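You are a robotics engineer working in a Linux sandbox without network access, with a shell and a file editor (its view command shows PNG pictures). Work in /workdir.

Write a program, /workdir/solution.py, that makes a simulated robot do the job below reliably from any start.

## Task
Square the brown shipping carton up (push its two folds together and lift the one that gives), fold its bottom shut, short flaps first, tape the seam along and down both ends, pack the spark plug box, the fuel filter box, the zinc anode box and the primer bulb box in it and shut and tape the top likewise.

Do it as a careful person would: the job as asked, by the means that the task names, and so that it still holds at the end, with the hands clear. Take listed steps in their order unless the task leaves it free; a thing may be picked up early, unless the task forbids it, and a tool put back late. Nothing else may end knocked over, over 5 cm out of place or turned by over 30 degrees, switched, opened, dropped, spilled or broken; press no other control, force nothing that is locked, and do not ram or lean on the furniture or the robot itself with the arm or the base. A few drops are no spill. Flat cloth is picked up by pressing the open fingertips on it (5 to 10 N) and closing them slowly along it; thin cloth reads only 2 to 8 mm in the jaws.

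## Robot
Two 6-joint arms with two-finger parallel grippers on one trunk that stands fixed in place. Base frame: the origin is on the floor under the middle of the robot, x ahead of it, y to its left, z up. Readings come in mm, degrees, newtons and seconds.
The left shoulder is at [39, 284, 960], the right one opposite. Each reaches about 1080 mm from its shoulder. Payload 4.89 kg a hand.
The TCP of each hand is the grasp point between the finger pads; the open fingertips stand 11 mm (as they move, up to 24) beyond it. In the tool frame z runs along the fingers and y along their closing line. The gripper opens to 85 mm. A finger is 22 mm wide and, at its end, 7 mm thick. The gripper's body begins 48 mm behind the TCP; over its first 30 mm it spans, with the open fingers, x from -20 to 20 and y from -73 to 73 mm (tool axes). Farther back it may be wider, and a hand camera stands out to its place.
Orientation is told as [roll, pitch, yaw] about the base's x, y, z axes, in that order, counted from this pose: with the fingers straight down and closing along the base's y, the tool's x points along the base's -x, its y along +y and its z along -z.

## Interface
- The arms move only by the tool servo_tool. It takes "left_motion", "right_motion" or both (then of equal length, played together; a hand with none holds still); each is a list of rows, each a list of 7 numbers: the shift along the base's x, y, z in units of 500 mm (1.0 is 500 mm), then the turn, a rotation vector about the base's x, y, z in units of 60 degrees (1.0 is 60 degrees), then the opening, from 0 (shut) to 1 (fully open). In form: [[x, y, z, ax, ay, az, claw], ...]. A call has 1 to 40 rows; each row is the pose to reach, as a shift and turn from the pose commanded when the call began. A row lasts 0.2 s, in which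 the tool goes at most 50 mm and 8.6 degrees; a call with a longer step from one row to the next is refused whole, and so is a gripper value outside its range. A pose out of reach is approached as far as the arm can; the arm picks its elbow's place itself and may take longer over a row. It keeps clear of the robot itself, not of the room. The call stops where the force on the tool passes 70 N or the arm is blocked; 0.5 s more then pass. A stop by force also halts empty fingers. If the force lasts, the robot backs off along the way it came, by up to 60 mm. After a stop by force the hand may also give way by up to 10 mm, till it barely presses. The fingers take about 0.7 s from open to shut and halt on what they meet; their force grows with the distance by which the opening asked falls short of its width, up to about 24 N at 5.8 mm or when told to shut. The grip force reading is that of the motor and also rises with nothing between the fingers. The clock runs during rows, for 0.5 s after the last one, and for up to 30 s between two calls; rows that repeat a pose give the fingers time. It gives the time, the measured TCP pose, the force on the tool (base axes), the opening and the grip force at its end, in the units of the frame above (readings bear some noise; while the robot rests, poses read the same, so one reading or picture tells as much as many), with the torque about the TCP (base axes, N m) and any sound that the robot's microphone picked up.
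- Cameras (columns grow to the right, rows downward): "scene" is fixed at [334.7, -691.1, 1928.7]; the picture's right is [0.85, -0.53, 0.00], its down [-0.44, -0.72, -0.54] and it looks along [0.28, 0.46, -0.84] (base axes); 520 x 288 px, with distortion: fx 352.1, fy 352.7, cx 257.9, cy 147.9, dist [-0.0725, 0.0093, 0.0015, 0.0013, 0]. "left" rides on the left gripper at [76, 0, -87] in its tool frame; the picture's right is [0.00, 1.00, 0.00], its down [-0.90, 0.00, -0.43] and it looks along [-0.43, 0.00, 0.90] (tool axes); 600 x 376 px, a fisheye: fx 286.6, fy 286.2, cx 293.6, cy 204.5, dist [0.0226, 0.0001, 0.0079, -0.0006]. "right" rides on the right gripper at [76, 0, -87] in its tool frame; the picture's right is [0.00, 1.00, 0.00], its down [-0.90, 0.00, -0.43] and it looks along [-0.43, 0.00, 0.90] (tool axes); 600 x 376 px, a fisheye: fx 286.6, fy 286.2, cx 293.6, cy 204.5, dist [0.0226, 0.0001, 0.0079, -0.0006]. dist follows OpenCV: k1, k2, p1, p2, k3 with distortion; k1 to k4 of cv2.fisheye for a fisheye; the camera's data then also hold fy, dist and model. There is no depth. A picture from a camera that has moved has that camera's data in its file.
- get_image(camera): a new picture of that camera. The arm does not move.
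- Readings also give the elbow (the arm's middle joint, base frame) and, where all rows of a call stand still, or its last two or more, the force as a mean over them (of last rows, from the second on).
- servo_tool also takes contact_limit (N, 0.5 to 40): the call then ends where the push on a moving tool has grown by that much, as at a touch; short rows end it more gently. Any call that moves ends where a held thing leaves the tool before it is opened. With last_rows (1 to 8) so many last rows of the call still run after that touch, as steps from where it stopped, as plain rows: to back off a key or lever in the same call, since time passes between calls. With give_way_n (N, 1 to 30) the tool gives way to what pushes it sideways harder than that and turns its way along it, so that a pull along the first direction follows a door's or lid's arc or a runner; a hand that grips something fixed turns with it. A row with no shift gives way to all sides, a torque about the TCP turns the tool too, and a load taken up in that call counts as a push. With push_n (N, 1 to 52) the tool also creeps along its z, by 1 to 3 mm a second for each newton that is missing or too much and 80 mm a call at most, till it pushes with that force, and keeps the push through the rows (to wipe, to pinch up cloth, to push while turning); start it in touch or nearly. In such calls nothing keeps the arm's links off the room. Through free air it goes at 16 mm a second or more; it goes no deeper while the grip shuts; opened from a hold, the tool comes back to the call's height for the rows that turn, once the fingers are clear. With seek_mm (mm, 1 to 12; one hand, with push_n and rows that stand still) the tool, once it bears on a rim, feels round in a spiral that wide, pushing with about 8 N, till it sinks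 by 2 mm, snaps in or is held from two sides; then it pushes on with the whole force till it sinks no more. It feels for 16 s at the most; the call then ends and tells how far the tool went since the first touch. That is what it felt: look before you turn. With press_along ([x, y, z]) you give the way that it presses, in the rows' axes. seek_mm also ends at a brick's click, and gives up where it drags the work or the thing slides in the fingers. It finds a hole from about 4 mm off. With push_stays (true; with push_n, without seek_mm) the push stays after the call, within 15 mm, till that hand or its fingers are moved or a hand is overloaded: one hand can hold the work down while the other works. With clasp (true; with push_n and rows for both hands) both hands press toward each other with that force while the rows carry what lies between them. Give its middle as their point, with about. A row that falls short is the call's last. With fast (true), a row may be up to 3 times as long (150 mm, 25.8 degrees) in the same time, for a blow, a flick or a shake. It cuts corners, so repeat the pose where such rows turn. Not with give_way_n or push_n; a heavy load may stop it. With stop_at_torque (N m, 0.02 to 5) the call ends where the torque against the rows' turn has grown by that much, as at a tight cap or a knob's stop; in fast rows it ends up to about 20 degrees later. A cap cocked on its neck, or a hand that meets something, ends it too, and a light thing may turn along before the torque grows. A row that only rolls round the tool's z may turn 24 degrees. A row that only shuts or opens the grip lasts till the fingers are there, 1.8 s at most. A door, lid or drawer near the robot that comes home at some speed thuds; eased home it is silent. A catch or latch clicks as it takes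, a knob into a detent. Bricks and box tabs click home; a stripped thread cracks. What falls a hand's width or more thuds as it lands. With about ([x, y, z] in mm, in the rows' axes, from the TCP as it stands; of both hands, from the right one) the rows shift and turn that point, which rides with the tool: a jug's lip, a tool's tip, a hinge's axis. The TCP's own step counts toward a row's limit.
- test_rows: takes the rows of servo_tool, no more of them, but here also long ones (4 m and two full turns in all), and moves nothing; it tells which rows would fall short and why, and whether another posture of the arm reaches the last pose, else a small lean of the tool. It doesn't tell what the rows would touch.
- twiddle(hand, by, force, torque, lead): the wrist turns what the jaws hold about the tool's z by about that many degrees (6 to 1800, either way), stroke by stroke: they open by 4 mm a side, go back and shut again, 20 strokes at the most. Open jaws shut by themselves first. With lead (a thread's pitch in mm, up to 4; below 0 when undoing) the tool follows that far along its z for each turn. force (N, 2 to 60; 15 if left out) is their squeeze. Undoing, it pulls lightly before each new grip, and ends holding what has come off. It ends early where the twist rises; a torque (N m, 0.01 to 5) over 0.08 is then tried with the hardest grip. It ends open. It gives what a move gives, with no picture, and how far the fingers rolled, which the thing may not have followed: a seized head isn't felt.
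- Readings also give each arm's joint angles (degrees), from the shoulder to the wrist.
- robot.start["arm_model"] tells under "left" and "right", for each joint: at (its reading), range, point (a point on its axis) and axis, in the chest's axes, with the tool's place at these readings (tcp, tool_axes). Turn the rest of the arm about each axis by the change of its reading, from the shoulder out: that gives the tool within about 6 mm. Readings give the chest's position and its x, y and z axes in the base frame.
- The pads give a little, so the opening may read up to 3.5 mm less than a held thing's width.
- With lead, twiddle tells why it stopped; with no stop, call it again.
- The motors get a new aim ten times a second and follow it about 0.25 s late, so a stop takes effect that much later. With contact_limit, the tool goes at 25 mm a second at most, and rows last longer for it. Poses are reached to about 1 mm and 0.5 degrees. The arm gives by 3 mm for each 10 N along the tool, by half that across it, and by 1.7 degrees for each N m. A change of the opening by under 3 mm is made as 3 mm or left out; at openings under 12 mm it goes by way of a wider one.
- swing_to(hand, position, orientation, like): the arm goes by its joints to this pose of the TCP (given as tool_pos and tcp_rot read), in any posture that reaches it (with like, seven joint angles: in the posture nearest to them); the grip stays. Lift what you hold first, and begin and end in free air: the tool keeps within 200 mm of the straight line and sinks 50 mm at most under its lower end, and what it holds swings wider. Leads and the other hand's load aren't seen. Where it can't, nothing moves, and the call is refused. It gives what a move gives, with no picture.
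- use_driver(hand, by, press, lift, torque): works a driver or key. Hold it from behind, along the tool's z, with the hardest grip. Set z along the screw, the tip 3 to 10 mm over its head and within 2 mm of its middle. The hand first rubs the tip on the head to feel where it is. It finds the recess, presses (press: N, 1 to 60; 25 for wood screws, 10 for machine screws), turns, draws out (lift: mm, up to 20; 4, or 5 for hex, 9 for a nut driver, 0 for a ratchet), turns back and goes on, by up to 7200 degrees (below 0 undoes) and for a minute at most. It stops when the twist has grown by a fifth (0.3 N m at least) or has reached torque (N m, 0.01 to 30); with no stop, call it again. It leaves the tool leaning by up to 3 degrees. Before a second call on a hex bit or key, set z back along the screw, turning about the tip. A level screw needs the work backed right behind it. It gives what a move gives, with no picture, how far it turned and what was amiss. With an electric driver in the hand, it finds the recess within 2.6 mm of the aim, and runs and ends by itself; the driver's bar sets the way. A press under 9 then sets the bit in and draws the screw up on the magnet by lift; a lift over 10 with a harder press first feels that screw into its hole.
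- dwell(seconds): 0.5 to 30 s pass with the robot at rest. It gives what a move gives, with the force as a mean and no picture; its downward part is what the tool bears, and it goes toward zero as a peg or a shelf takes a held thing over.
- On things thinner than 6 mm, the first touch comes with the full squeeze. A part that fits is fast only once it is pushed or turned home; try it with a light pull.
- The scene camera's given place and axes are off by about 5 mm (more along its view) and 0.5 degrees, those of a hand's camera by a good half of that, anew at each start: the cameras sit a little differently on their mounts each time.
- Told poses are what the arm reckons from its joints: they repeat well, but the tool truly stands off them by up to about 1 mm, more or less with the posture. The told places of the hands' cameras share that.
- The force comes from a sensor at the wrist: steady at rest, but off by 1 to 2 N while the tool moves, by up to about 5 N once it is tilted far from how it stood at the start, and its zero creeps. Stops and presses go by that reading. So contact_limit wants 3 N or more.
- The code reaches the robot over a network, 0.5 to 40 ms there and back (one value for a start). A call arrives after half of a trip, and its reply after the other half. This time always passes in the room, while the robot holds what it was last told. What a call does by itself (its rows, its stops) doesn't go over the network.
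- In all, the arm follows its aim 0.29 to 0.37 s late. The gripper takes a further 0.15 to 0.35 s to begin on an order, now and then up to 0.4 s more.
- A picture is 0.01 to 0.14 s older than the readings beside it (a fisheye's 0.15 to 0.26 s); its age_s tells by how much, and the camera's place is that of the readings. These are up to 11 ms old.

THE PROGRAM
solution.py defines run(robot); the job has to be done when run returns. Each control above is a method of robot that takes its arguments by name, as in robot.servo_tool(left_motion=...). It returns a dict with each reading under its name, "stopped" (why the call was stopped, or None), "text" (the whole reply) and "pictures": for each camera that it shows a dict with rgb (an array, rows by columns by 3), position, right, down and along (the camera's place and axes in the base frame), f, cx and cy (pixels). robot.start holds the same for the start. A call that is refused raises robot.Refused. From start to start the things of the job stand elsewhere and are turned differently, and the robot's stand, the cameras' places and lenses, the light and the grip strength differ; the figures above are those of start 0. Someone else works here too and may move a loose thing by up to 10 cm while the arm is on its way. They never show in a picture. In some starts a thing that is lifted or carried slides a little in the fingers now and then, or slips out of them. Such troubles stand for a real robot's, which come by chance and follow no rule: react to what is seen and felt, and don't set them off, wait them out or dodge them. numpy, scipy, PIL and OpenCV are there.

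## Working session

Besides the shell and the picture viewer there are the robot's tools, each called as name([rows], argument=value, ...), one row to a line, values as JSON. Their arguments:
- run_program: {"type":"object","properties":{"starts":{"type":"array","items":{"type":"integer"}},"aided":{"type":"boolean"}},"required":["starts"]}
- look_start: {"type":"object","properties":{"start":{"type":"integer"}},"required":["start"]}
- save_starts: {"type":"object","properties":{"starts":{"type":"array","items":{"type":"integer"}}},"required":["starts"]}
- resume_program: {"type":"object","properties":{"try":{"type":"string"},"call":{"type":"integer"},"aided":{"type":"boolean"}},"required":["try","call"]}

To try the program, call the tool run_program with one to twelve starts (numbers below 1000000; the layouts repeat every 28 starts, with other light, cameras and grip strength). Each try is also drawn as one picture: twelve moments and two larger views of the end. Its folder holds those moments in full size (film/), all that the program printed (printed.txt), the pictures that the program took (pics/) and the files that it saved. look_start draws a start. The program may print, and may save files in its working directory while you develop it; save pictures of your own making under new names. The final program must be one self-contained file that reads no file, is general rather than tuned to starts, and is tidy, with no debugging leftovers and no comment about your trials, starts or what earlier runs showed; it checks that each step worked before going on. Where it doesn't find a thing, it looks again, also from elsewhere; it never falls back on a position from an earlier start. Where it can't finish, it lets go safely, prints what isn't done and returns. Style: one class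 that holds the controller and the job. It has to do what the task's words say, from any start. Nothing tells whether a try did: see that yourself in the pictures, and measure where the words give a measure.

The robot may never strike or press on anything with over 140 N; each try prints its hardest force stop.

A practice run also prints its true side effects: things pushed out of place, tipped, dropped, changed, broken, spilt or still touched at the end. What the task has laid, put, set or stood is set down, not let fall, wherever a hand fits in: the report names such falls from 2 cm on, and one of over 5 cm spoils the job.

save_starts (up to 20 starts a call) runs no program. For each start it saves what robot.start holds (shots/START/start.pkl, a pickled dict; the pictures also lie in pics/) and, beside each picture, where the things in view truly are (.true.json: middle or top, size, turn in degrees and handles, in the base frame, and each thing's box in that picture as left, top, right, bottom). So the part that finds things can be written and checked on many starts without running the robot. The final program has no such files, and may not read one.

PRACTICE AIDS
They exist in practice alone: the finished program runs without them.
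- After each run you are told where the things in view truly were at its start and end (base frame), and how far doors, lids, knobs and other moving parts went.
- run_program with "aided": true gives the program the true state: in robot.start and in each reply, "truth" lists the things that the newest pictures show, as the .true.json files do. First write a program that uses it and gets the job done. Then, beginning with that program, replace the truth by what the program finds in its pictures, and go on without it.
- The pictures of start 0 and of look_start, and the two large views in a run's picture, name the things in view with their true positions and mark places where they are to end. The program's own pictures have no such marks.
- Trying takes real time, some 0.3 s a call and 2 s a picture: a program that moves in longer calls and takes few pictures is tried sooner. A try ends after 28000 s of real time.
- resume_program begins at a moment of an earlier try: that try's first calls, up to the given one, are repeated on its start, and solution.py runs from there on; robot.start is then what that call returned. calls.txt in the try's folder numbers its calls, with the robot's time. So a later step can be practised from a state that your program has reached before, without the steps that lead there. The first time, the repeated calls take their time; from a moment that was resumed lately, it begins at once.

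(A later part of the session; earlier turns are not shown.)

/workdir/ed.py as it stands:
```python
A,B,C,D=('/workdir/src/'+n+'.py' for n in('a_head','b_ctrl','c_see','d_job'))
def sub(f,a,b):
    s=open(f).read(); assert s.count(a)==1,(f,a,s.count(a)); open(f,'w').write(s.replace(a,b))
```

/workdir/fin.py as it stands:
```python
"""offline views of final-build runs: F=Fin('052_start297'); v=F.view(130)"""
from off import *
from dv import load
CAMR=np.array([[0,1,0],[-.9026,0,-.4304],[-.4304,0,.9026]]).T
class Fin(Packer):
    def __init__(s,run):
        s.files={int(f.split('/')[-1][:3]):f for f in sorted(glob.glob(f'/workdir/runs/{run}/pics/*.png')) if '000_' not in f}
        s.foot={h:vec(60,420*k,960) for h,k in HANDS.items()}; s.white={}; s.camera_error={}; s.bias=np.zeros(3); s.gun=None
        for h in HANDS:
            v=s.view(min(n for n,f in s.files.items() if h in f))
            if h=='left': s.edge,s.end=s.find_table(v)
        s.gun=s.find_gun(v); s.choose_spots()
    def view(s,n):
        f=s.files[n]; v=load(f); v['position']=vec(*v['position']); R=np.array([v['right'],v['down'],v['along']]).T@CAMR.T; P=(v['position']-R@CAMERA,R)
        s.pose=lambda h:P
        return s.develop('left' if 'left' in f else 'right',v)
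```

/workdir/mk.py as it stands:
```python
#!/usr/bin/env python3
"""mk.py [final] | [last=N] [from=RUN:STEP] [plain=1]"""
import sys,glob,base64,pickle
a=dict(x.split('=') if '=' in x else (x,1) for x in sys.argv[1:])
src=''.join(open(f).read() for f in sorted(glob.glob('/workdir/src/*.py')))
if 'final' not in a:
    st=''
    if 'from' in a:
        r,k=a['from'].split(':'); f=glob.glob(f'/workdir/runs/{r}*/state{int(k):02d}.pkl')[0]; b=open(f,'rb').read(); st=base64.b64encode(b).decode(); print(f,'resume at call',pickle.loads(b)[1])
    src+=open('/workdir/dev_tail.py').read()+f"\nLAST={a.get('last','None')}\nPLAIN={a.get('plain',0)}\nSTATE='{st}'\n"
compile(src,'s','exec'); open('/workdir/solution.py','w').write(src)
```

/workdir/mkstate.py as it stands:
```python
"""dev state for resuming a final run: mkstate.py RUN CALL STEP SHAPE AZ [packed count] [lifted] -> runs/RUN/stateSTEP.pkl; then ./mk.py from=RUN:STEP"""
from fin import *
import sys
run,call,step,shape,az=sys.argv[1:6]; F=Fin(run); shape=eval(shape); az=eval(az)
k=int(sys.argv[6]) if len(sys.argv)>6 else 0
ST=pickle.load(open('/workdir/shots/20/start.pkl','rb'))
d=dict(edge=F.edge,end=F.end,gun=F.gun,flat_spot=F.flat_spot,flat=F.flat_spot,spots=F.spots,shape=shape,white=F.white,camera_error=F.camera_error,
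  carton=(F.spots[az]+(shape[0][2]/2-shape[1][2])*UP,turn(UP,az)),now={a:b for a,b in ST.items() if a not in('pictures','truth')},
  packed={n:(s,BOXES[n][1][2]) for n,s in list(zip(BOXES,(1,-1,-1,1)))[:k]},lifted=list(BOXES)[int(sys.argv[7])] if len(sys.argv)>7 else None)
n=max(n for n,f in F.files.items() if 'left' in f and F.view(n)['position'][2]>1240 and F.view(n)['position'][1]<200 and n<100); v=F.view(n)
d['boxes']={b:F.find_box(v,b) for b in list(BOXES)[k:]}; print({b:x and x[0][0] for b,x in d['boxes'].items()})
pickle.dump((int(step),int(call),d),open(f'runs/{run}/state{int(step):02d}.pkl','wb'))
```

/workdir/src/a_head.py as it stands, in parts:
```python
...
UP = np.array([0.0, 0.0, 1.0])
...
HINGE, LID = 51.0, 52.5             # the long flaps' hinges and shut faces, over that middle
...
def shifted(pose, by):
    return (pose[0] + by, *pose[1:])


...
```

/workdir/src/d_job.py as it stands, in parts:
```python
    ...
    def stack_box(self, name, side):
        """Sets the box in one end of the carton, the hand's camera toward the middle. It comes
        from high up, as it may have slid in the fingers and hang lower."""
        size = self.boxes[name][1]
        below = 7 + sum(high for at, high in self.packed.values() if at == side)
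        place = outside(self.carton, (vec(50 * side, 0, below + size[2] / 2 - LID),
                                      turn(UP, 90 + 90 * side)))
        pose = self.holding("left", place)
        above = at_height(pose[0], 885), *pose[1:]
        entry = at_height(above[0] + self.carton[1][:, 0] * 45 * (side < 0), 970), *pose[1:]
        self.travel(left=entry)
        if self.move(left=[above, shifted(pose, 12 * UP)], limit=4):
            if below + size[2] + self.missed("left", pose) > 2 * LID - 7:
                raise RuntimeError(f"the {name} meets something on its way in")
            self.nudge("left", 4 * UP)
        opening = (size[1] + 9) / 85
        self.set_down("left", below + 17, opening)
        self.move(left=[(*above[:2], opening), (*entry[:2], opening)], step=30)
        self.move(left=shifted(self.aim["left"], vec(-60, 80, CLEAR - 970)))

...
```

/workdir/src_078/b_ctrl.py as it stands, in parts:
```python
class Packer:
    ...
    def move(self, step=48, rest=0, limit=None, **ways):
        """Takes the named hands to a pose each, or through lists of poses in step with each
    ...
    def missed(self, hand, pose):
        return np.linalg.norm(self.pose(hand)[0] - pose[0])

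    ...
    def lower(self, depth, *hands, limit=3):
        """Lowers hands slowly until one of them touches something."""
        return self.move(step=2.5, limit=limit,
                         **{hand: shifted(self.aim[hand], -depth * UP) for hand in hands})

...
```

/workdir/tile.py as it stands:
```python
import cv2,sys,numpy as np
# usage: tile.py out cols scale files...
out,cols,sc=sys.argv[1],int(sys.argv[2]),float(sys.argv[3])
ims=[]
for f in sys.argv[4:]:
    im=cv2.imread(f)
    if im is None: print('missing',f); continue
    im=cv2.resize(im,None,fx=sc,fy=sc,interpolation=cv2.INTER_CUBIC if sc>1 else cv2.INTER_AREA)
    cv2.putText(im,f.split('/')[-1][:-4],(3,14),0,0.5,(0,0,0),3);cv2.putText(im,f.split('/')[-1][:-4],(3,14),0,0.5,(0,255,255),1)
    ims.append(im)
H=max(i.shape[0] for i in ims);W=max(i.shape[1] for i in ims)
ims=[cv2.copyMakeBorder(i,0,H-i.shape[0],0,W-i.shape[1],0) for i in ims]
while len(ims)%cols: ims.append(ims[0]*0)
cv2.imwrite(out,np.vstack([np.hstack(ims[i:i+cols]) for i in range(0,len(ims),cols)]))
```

resume_program(try="078_start7084", call=163, aided=true)

```text
start 7084: the program ran to its end; ended at 640 s after 121 calls; force stops 0; side effects: none; picture: runs/079_start7084/film.png
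truly, at the start (base frame, mm): brown shipping carton middle [753.0, -225.0, 742.0], turned -95.0 degrees; spark plug box middle [716.0, 135.0, 754.0], turned -68.0 degrees; brown shipping carton inside top [709.0, -221.0, 818.0], turned -95.0 degrees; fuel filter box middle [819.0, 188.0, 760.0], turned -132.0 degrees; zinc anode box middle [762.0, -2.0, 755.0], turned -135.0 degrees; primer bulb box middle [901.0, 8.0, 761.0], turned -19.0 degrees; brown shipping carton back bottom flap middle [651.0, -366.0, 751.0], turned to 0.0 degrees (shut 90.0, open 0.0); brown shipping carton back wall middle [739.0, -374.0, 751.0], turned to 178.0 degrees (shut 90.0, open 0.0); brown shipping carton front bottom flap middle [665.0, -217.0, 742.0], turned to 0.0 degrees (shut 90.0, open 0.0); brown shipping carton left bottom flap middle [672.0, -182.0, 748.0], turned to 0.0 degrees (shut 90.0, open 0.0); brown shipping carton left wall middle [756.0, -190.0, 748.0], turned to 2.0 degrees (shut 90.0, open 0.0); brown shipping carton back top flap middle [828.0, -382.0, 751.0], turned to 0.0 degrees (shut 90.0, open 0.0); brown shipping carton front top flap middle [842.0, -233.0, 742.0], turned to 0.0 degrees (shut 90.0, open 0.0); brown shipping carton left top flap middle [841.0, -198.0, 748.0], turned to 0.0 degrees (shut 90.0, open 0.0)
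truly, at the end (base frame, mm): brown shipping carton middle [660.0, -161.0, 866.0], turned -43.0 degrees; spark plug box middle [685.0, 210.0, 754.0], turned 0.0 degrees; brown shipping carton inside top [713.0, -106.0, 911.0], turned -43.0 degrees; fuel filter box middle [836.0, 182.0, 760.0], turned -90.0 degrees; zinc anode box middle [819.0, 300.0, 755.0], turned 0.0 degrees; primer bulb box middle [685.0, 300.0, 761.0], turned 0.0 degrees; brown shipping carton right bottom flap middle [767.0, -156.0, 913.0], turned to 89.8 degrees (shut 90.0, open 0.0); brown shipping carton left bottom flap middle [660.0, -55.0, 913.0], turned to 89.8 degrees (shut 90.0, open 0.0); brown shipping carton right wall middle [794.0, -183.0, 866.0], turned to 89.7 degrees (shut 90.0, open 0.0); brown shipping carton left wall middle [632.0, -29.0, 866.0], turned to 89.7 degrees (shut 90.0, open 0.0); brown shipping carton back bottom flap middle [740.0, -78.0, 917.0], turned to 90.1 degrees (shut 90.0, open 0.0); brown shipping carton front bottom flap middle [686.0, -134.0, 917.0], turned to 90.1 degrees (shut 90.0, open 0.0); brown shipping carton back wall middle [766.0, -50.0, 866.0], turned to 90.3 degrees (shut 90.0, open 0.0); brown shipping carton right top flap middle [794.0, -183.0, 782.0], turned to -0.0 degrees (shut 90.0, open 0.0); brown shipping carton left top flap middle [632.0, -29.0, 782.0], turned to 0.3 degrees (shut 90.0, open 0.0); brown shipping carton back top flap middle [766.0, -51.0, 778.0], turned to 1.1 degrees (shut 90.0, open 0.0)
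truly, parts that move: brown shipping carton back bottom flap turns from 90 (shut) to 0 (open) degrees: 0 at the start, -0.3 to 90.3 on the way, 90.1 at the end; brown shipping carton back wall turns from 90 (shut) to 0 (open) degrees: 178 at the start, 45 to 178 on the way, 90.3 at the end; brown shipping carton front bottom flap turns from 90 (shut) to 0 (open) degrees: 0 at the start, 0 to 90.3 on the way, 90.1 at the end; brown shipping carton left bottom flap turns from 90 (shut) to 0 (open) degrees: 0 at the start, 0 to 93.5 on the way, 89.8 at the end; brown shipping carton left wall turns from 90 (shut) to 0 (open) degrees: 2 at the start, 2 to 135 on the way, 89.7 at the end; brown shipping carton back top flap turns from 90 (shut) to 0 (open) degrees: 0 at the start, -1.7 to 1.2 on the way, 1.1 at the end; brown shipping carton front top flap turns from 90 (shut) to 0 (open) degrees: 0 at the start, -0.2 to 2.9 on the way, 0.5 at the end; brown shipping carton left top flap turns from 90 (shut) to 0 (open) degrees: 0 at the start, 0 to 0.4 on the way, 0.3 at the end
The carton is packed and taped.
calls 284 t 639.7 660,-161,866 -43.0 90 W90 B90,90,90,90 T0,-0,0,1
```

```bash
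cd /workdir && grep -v "^   roll" runs/079_start7084/log.txt | sed 's/ | .* T[-0-9,]*//; s/L [-0-9,]* F [-0-9.,]* g[0-9]* R/R/' | grep -v "fold_\|roll_on\|PIC\|press" | cut -c1-130 | head -52; grep "hold_aside\|roll:" runs/079_start7084/log.txt | sed 's/ W.*//' | sed -n '12,40p' | cut -c1-150 | awk 'NR%3==0'
```

```text
== step 5 call 163 t 376.4
-- shut and tape the bottom
164 t379 search:654>travel:455 R 765,-607,1185 F -0.2,0.5,0.0 g85  
166 t381 search:654>travel:455 R 839,-523,1185 F 0.3,0.1,0.0 g85  
168 t388 slide_gun:1196>travel:455 R 917,-552,955 F -0.1,1.0,0.2 g85  
169 t391 slide_gun:1197>take_gun:1129 R 917,-552,885 F 0.4,0.0,0.4 g85  
170 t393 take_gun:1131>grip:431 R 917,-552,885 F -0.8,1.2,1.1 g56  
171 t398 recover_gun:1252>slide_gun:1198 R 707,-552,884 F 1.8,-0.5,0.2 g56  
172 t400 slide_gun:1199>grip:431 R 707,-552,885 F 0.9,-0.5,0.3 g85  
173 t401 recover_gun:1252>slide_gun:1200 R 707,-552,955 F -0.3,0.2,0.4 g85  
174 t407 search:654>travel:455 R 840,-522,1184 F -0.2,0.0,-0.4 g85  
176 t409 search:654>travel:455 R 747,-542,1184 F 0.3,-0.1,0.1 g85  
178 t416 slide_gun:1196>travel:455 R 903,-533,845 F 0.2,0.0,0.6 g76  
179 t419 slide_gun:1197>take_gun:1129 R 903,-534,776 F 0.3,0.3,0.7 g76  
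180 t422 take_gun:1131>grip:431 R 903,-534,775 F -0.4,0.0,0.4 g34  
181 t430 recover_gun:1250>slide_gun:1198 R 701,-526,775 F -0.5,0.3,-0.2 g34  
182 t432 slide_gun:1199>grip:431 R 701,-526,775 F -0.1,0.3,-0.4 g76  
183 t433 recover_gun:1250>slide_gun:1200 R 700,-526,846 F -0.2,0.3,-0.8 g76  
184 t436 search:654>travel:455 R 736,-544,1184 F 0.7,0.2,-0.7 g85  
186 t437 search:654>travel:455 R 699,-540,1184 F 0.8,0.5,0.8 g85  
188 t441 tip_gun:1219>travel:455 R 698,-526,846 F -0.5,0.2,-0.4 g64  
189 t444 tip_gun:1220>take_gun:1129 R 699,-526,775 F 0.0,0.7,0.2 g64  
190 t446 take_gun:1131>grip:431 R 699,-526,776 F 0.6,0.0,0.3 g34  
191 t449 recover_gun:1246>tip_gun:1223 R 692,-563,779 F -2.0,2.1,-2.1 g34  
192 t451 tip_gun:1225>grip:431 R 692,-563,779 F -1.8,2.2,-0.6 g64  
193 t452 recover_gun:1246>tip_gun:1226 R 682,-620,819 F -2.5,0.8,-3.1 g64  
194 t455 search:654>travel:455 R 700,-541,1185 F 0.0,0.5,-0.1 g85  
196 t457 search:654>travel:455 R 685,-624,1185 F 0.6,1.2,0.4 g85  
198 t461 slide_gun:1196>travel:455 R 685,-609,839 F -0.1,0.9,-0.2 g64  
199 t464 slide_gun:1197>take_gun:1129 R 685,-608,769 F 0.1,0.3,0.3 g64  
200 t466 take_gun:1131>grip:431 R 685,-608,769 F -0.7,1.0,2.1 g22  
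201 t471 recover_gun:1250>slide_gun:1198 R 768,-641,770 F -1.6,0.0,0.2 g22  
202 t472 slide_gun:1199>grip:431 R 769,-640,770 F -0.1,0.7,-0.4 g65  
203 t474 recover_gun:1250>slide_gun:1200 R 769,-640,840 F 0.4,0.2,-0.6 g65  
204 t476 search:654>travel:455 R 686,-625,1185 F 0.6,1.0,-0.3 g85  
206 t479 search:654>travel:455 R 763,-606,1185 F 0.2,0.2,-0.5 g85  
208 t484 is_sealed:1364>travel:455 R 843,-217,1031 F 0.3,0.9,0.3 g85  
   carton (array([ 713.4, -107.4,  865.5]), np.float64(135.7)) expected [ 725.  -115.   865.5] 657,-161,866 -44.0 90 W90 B87,87,52
   taped 1 False
210 t489 locate_carton:949>travel:455 R 642,-116,1185 F 0.2,-0.1,0.2 g85  
   carton (array([ 710.6, -106. ,  865.5]), np.float64(135.3)) expected [ 725.  -115.   865.5] 657,-161,866 -44.0 90 W90 B87,87,52
224 t516 search:654>travel:455 R 627,-206,1185 F 0.8,0.4,-0.6 g85  
   carton (array([ 710.3, -105.4,  865.5]), np.float64(135.9)) expected [ 710.6 -106.   865.5] 658,-161,866 -44.0 90 W90 B90,90,90
226 t522 pick_gun:1148>travel:455 R 796,-634,899 F 0.9,0.3,-1.4 g51  
228 t524 bring_gun:1314>pick_gun:1153 R 799,-634,819 F 0.1,0.4,-0.5 g51  
229 t526 pick_gun:1154>take_gun:1129 R 798,-634,770 F 0.5,-0.1,-0.9 g51  
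230 t528 take_gun:1131>grip:431 R 798,-634,769 F 0.9,0.1,-0.4 g22  
231 t530 bring_gun:1314>pick_gun:1156 R 798,-634,819 F 1.4,0.1,-5.5 g22  
232 t537 bring_gun:1314>pick_gun:1157 R 797,-471,951 F 1.0,0.3,-4.9 g22  
233 t540 seal:1373>bring_gun:1317 R 797,-472,1000 F 1.4,0.9,-5.9 g22  
234 t542 seal:1373>bring_gun:1317 R 798,-471,1000 F 0.7,-0.2,-5.6 g22  
235 t544 seal:1373>bring_gun:1317 R 798,-471,1000 F 0.2,0.1,-6.0 g22  
257 t579 hold_aside:1274>press:447 L 712,-13,940 F -0.8,2.5,11.0 g0 R 729,-125,1128 F 0.2,0.0,1.0 g22 | 657,-161,866 -44.0 90
260 t584 roll:1493>roll:1285 L 712,-13,940 F 0.1,2.6,12.4 g0 R 584,14,1100 F 1.7,-1.0,2.1 g22 | 657,-160,866 -44.0 90
263 t590 roll:1493>roll:1285 L 712,-12,940 F 0.2,2.2,14.7 g0 R 509,88,1034 F -0.1,2.3,-5.5 g22 | 658,-160,866 -44.0 90
266 t596 roll:1493>roll:1285 L 713,-13,940 F 1.8,1.0,14.3 g0 R 511,86,1005 F -2.9,4.7,-4.6 g22 | 659,-161,866 -44.0 90
269 t599 roll:1493>roll:1285 L 713,-13,940 F 2.8,0.1,14.3 g0 R 531,67,1030 F -4.1,4.8,-6.0 g22 | 660,-161,866 -44.0 90
```

```bash
cd /workdir && ./mk.py final && cp solution.py final_080.py && cp -r src src_080; cat chk.py | head -30; python3 chk.py 078 2>&1 | tail -3; python3 leaf.py 078 2>/dev/null; python3 leaf.py 074 2>/dev/null; cat runs/074_start7065/printed.txt
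```

```text
"""montage of a final batch: bottom tape (2 ends), packed, top tape (2 ends): chk.py RUN"""
from fin import *
import sys,json
rows=[]
for d in sorted(glob.glob(f'runs/{sys.argv[1]}*/')):
    F=Fin(d[5:-1]); ns=sorted(F.files); P={n:vec(*json.load(open(F.files[n][:-3]+'json'))['position']) for n in ns}
    c=F.spots[ASKEW]+52*UP; e=level(ASKEW)
    pairs=[(a,b) for a,b in zip(ns,ns[1:]) if b==a+1 and 'left' in F.files[a] and np.linalg.norm((P[a]-c-220*e)[:2])<40 and np.linalg.norm((P[b]-c+220*e)[:2])<40]
    bot=[p for p in pairs if P[p[0]][2]>1090][-1:]; top=[p for p in pairs if P[p[0]][2]<1090][-1:]
    pk=[n for n in ns if 'right' in F.files[n] and np.linalg.norm(P[n][:2]-F.spots[SQUARE][:2]-(-170,0))<25][-1:]
    def crop(n,pt,w):
        if n is None: return np.zeros((128,128,3),np.uint8)
        v=load(F.files[n]); v['position']=vec(*v['position']); q=project(v,pt)
        return cv2.resize(cv2.getRectSubPix(np.ascontiguousarray(v['rgb'][...,::-1]),(w,w),(float(q[0]),float(q[1]))),(128,128),interpolation=cv2.INTER_AREA)
    b=bot[0] if bot else (None,None); t=top[0] if top else (None,None)
    r=np.hstack([crop(b[0],c+90*UP+50*e,250),crop(b[1],c+90*UP-50*e,250),crop(pk[0] if pk else None,F.spots[SQUARE]+90*UP,230),crop(t[0],c+20*UP+50*e,250),crop(t[1],c+20*UP-50*e,250)])
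    cv2.putText(r,d[-4:-1],(2,12),0,.45,(255,0,0),1); rows.append(r)
rows+=[rows[0]*0]*(len(rows)%2); h=len(rows)//2
cv2.imwrite('o.png',np.hstack([np.vstack(rows[:h]),np.vstack(rows[h:])]))
0 078_start7084 [1130. -149. -103.] 0.98 moved [2. 5. 0.] 0.95
2 078_start7086 [1072. -277.  -96.] 1.0 moved [-3.  0. -0.] 0.99
3 078_start7087 [1227. -172.  -74.] 0.97 moved [-0.  2.  0.] 0.99
6 078_start7090 [1262. -266.  -90.] 0.99 moved [0. 0. 0.] 0.99
9 078_start7093 [1272. -183.  -89.] 0.97 moved [ 0. -2. -0.] 0.99
11 078_start7095 [1215. -122.  -90.] 0.99 moved [-1. -0.  0.] 0.99
14 078_start7098 [1247. -346. -104.] 0.99 moved [-3.  0. -0.] 0.99
16 078_start7100 [1190. -264.  -82.] 0.98 moved [ 2. -3.  0.] 0.98
19 078_start7103 [1081. -400.  -88.] 0.99 moved [ 1. -1. -0.] 0.97
21 078_start7105 [1350.  -82.  -92.] 0.87 moved [-1. -1. -0.] 0.99
22 078_start7106 [1148. -157.  -82.] 0.99 moved [-2.  1.  0.] 0.99
26 078_start7110 [1191. -169.  -99.] 0.99 moved [ 0. -0.  0.] 0.99
7 074_start7007 [1154. -268.  -91.] 0.98 moved [-1.  0.  1.] 0.98
10 074_start7010 [1195.  -58.  -86.] 0.97 moved [-0.  0. -0.] 0.99
11 074_start7011 [1210. -122.  -91.] 0.99 moved [-0. -1. -0.] 0.98
12 074_start7012 [1247. -204.  -95.] 0.99 moved [-0. -1. -0.] 0.99
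14 074_start7014 [1257. -349. -103.] 0.99 moved [-1. -2.  0.] 0.99
15 074_start7015 [1215. -171.  -90.] 0.99 moved [ 1. -0. -0.] 0.99
22 074_start7022 [1150. -156.  -83.] 0.99 moved [1. 0. 0.] 0.99
25 074_start7025 [1137. -316.  -95.] 0.97 moved [1. 0. 0.] 0.98
26 074_start7026 [1188. -170.  -99.] 0.99 moved [ 1.  7. -0.] 0.96
27 074_start7027 [1209.  -10.  -81.] 0.97 moved [ 1. -0. -0.] 0.98
9 074_start7037 [1270. -177.  -90.] 0.98 moved [-1. -1. -0.] 0.99
9 074_start7065 [1267. -181.  -89.] 0.97 moved [ 1. -1. -1.] 0.99
Trouble while trying to pack the zinc anode box: the zinc anode box meets something on its way in
Trouble while trying to pack the zinc anode box: the zinc anode box meets something on its way in
The carton is packed and taped.
```

View /workdir/o.png

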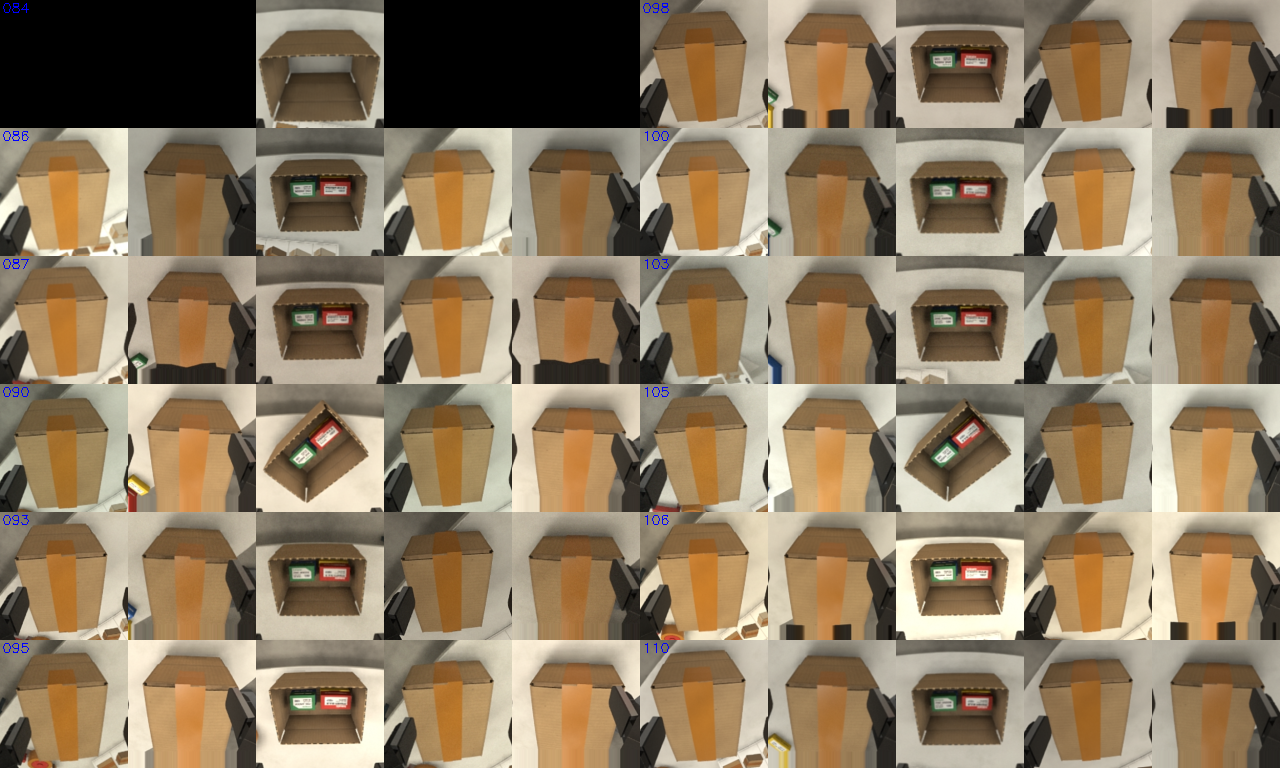

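```bash
cd /workdir && P=runs/074_start7065/pics; ls $P | grep png | tr '\n' ' ' | tail -c 560; grep -n get_image runs/074_start7065/calls.txt | cut -d: -f2 | cut -d' ' -f1,2 | tail -32 | tr '\n' ';'
```

```text
png 112_right.png 126_right.png 145_right.png 155_right.png 164_right.png 196_right.png 199_right.png 211_left.png 220_left.png 222_left.png 225_left.png 259_left.png 260_right.png 263_right.png 271_right.png 280_right.png 289_right.png 292_left.png 306_right.png 309_left.png 317_left.png 319_left.png 333_right.png 335_right.png 338_left.png 357_right.png 360_left.png 380_right.png 383_left.png 395_right.png 399_left.png 411_right.png 420_right.png 452_right.png 454_right.png 466_left.png 475_left.png 477_left.png 479_left.png 512_left.png 513_right.png 183 433.3;185 435.9;217 509.1;218 509.2;220 514.0;228 540.9;236 569.5;244 598.3;247 604.2;260 638.2;263 644.6;270 657.5;272 660.9;285 693.4;287 695.0;290 702.3;308 751.9;311 760.1;329 810.8;332 818.1;344 847.4;347 853.4;359 884.0;367 911.4;398 969.3;400 975.5;411 1001.7;420 1016.1;422 1018.6;424 1021.2;456 1094.7;457 1094.9;
```

```bash
cd /workdir && P=runs/074_start7065/pics; python3 tile.py o.png 4 0.62 $P/333_right.png $P/338_left.png $P/357_right.png $P/360_left.png $P/380_right.png $P/383_left.png $P/395_right.png $P/411_right.png; sed -n 288,308p runs/074_start7065/calls.txt | cut -d' ' -f1,2 | tr '\n' ';'
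```

```text
288 698.0;289 702.3;290 702.3;291 703.7;292 706.8;293 708.5;294 710.3;295 714.0;296 720.8;297 722.0;298 723.9;299 725.4;300 727.2;301 734.1;302 735.6;303 741.8;304 743.5;305 744.5;306 749.0;307 751.9;308 751.9;
```

View /workdir/o.png

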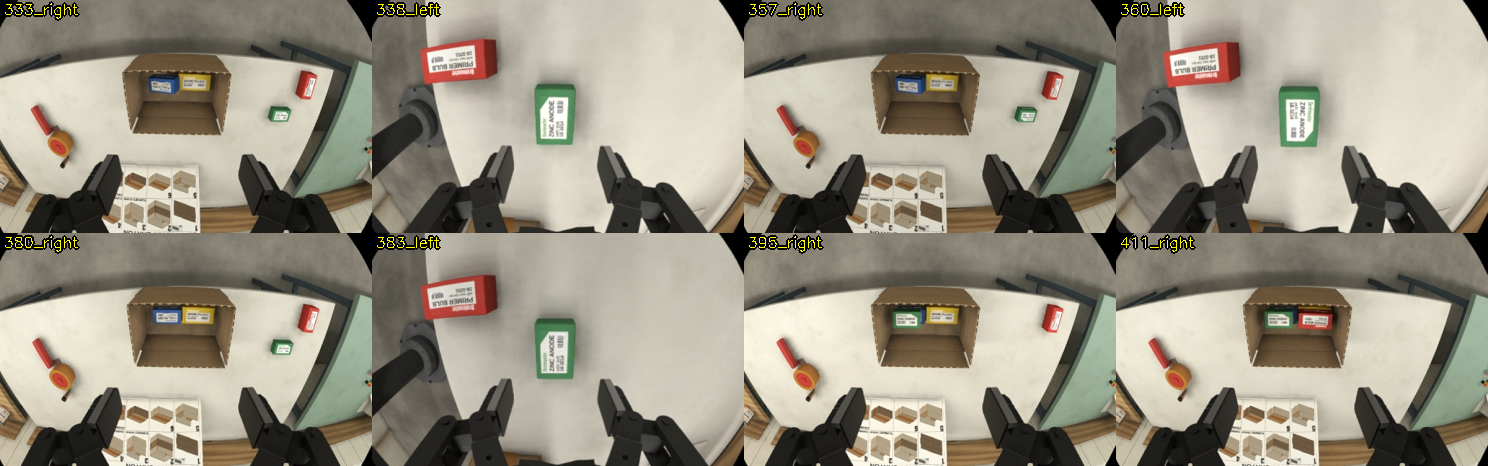

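```bash
cd /workdir && python3 - <<'EOF'
import cv2,numpy as np
P='runs/074_start7065/pics/'
ims=[cv2.resize(cv2.imread(P+f'{n}_right.png')[100:170,225:350],None,fx=3,fy=3,interpolation=cv2.INTER_CUBIC) for n in (333,357,380)]
b=[cv2.resize(cv2.imread(P+f'{n}_left.png'),(375,210)) for n in (309,317,319)]
cv2.imwrite('o.png',np.vstack([np.hstack(ims),np.hstack(b)]))
EOF
sed -n 260,285p runs/074_start7065/calls.txt | cut -d' ' -f1,2 | tr '\n' ';'; sed -n 311,329p runs/074_start7065/calls.txt | cut -d' ' -f1,2 | tr '\n' ';'
```

```text
260 638.2;261 641.4;262 644.6;263 644.6;264 645.9;265 649.2;266 651.5;267 653.4;268 654.4;269 657.5;270 657.5;271 660.9;272 660.9;273 662.3;274 665.5;275 667.4;276 669.3;277 673.8;278 681.7;279 682.6;280 683.9;281 685.4;282 687.5;283 689.7;284 693.4;285 693.4;311 760.1;312 761.3;313 764.4;314 767.0;315 768.8;316 772.5;317 779.3;318 780.5;319 782.4;320 783.9;321 785.8;322 792.6;323 794.1;324 800.3;325 802.2;326 803.3;327 807.8;328 810.8;329 810.8;
```

View /workdir/o.png

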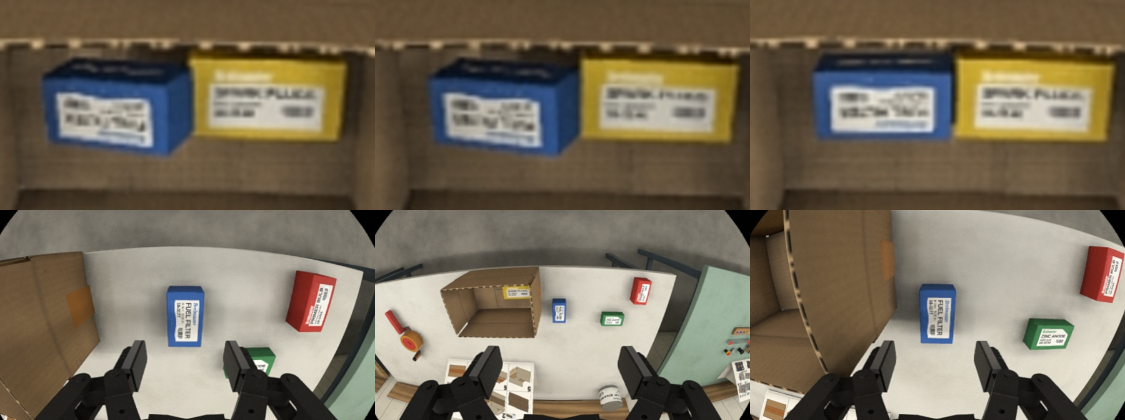

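```bash
cd /workdir && python3 - <<'EOF'
from ed import *
sub(D,'''        """Sets the box in one end of the carton, the hand's camera toward the middle. It comes
        from high up, as it may have slid in the fingers and hang lower."""''','''        """Sets the box in one end of the carton, the hand's camera toward the middle. It comes
        from high up, as it may have slid in the fingers and hang lower. Where it would stand
        out, the box under it may lie askew and is pressed down."""''')
sub(D,'''            if below + size[2] + self.missed("left", pose) > 2 * LID - 7:
                raise''','''            room = 2 * LID - 7 - below - size[2]
            if room < self.missed("left", pose) < 45:
                self.move(left=shifted(pose, 4 * UP), limit=10)
            if self.missed("left", pose) > room:
                raise''')
EOF
python3 mkstate.py 074_start7065 285 11 UPRIGHT SQUARE 2 1 && ./mk.py from=074_start7065:11 last=13
```

```text
{'zinc anode box': array([918.9, 312.9, 755. ]), 'primer bulb box': array([905.5, 141.5, 761. ])}
/workdir/runs/074_start7065/state11.pkl resume at call 285
```

resume_program(try="074_start7065", call=285, aided=true)

```text
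start 7065: the program ran to its end; ended at 777 s after 37 calls; force stops 0; side effects: none; picture: runs/080_start7065/film.png
truly, at the start (base frame, mm): spark plug box middle [797.0, -6.0, 754.0], turned -101.0 degrees; brown shipping carton inside top [839.0, -229.0, 818.0], turned -79.0 degrees; fuel filter box middle [828.0, 83.0, 760.0], turned -179.0 degrees; zinc anode box middle [914.0, 1.0, 755.0], turned -65.0 degrees; primer bulb box middle [1014.0, 161.0, 761.0], turned 103.0 degrees; brown shipping carton left bottom flap middle [793.0, -202.0, 748.0], turned to 0.0 degrees (shut 90.0, open 0.0); brown shipping carton front bottom flap middle [796.0, -237.0, 742.0], turned to 0.0 degrees (shut 90.0, open 0.0)
truly, at the end (base frame, mm): brown shipping carton middle [882.0, -50.0, 792.0], turned -92.0 degrees; spark plug box middle [805.0, 0.0, 761.0], turned 89.0 degrees; brown shipping carton inside top [806.0, -47.0, 748.0], turned -92.0 degrees; fuel filter box middle [807.0, -86.0, 767.0], turned -92.0 degrees; zinc anode box middle [806.0, -100.0, 802.0], turned 87.0 degrees; primer bulb box middle [807.0, -1.0, 796.0], turned -91.0 degrees; brown shipping carton back top flap middle [729.0, -47.0, 881.0], turned to 1.0 degrees (shut 90.0, open 0.0); brown shipping carton right top flap middle [802.0, -159.0, 877.0], turned to 0.9 degrees (shut 90.0, open 0.0); brown shipping carton left top flap middle [809.0, 63.0, 877.0], turned to 1.5 degrees (shut 90.0, open 0.0); brown shipping carton front top flap middle [882.0, -50.0, 881.0], turned to 0.3 degrees (shut 90.0, open 0.0); brown shipping carton back wall middle [729.0, -47.0, 793.0], turned to 90.8 degrees (shut 90.0, open 0.0); brown shipping carton right wall middle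 [802.0, -160.0, 792.0], turned to 89.2 degrees (shut 90.0, open 0.0); brown shipping carton left wall middle [809.0, 64.0, 792.0], turned to 89.2 degrees (shut 90.0, open 0.0); brown shipping carton back bottom flap middle [767.0, -48.0, 742.0], turned to 89.9 degrees (shut 90.0, open 0.0)
truly, parts that move: brown shipping carton left bottom flap turns from 90 (shut) to 0 (open) degrees: 0 at the start, 0 to 92.5 on the way, 89.7 at the end; brown shipping carton front bottom flap turns from 90 (shut) to 0 (open) degrees: 0 at the start, -0.1 to 90.3 on the way, 89.9 at the end; brown shipping carton left wall turns from 90 (shut) to 0 (open) degrees: 2 at the start, 2 to 135 on the way, 89.2 at the end; brown shipping carton left top flap turns from 90 (shut) to 0 (open) degrees: 0 at the start, 0 to 2.5 on the way, 1.5 at the end; brown shipping carton front top flap turns from 90 (shut) to 0 (open) degrees: 0 at the start, -0.3 to 2.2 on the way, 0.3 at the end; brown shipping carton back wall turns from 90 (shut) to 0 (open) degrees: 178 at the start, 45 to 178 on the way, 90.8 at the end; brown shipping carton back bottom flap turns from 90 (shut) to 0 (open) degrees: 0 at the start, -0.1 to 90.3 on the way, 89.9 at the end; brown shipping carton back top flap turns from 90 (shut) to 0 (open) degrees: 0 at the start, -0.7 to 1.8 on the way, 1 at the end
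The carton is packed and taped.
calls 322 t 776.8 882,-50,792 -92.0 90 W89 B90,90,90,90 T2,1,0,1
```

```bash
cd /workdir && grep "stack_box\|set_down\|!!" runs/080_start7065/log.txt | sed 's/ R [0-9].* | .* T[-0-9,]*//' | cut -c1-150 | head -12; ./mk.py final && cp solution.py final_081.py && rm -rf src_081 && cp -r src src_081; awk 'length>100' solution.py; wc -l solution.py
```

```text
294 t712 stack_box:863>travel:455 L 805,-42,970 F 0.3,0.4,-1.7 g48  
295 t719 pack:845>stack_box:864 L 804,-88,837 F 0.9,0.0,-0.6 g48  STOP stopped in row 5 (left hand): the force on the tool changed by as much
296 t720 pack:845>stack_box:867 L 804,-88,834 F 0.5,0.8,-1.2 g48  STOP stopped in row 1 (left hand): the force on the tool changed by as much
297 t721 pack:845>stack_box:870 L 804,-87,839 F 0.4,0.2,-1.8 g48  
298 t723 set_down:826>lower:435 L 803,-88,834 F 0.6,-0.2,-1.0 g48  STOP stopped in row 5 (left hand): the force on the tool changed by as much
299 t724 set_down:829>grip:431 L 804,-88,834 F 0.6,0.0,0.5 g58  
300 t726 pack:845>stack_box:873 L 806,-42,970 F 0.2,0.6,-0.5 g58  
301 t728 pack:845>stack_box:874 L 745,38,1040 F 0.4,0.5,0.1 g58  
315 t759 stack_box:863>travel:455 L 806,-11,970 F 0.1,0.4,-0.3 g44  
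316 t765 pack:845>stack_box:864 L 806,-11,824 F 0.0,0.4,-0.3 g44  
317 t767 set_down:826>lower:435 L 806,-11,812 F 0.0,0.8,1.4 g44  STOP stopped in row 8 (left hand): the force on the tool changed by as much
318 t770 set_down:829>grip:431 L 806,-10,811 F 0.1,0.5,0.4 g54  
1444 solution.py
```

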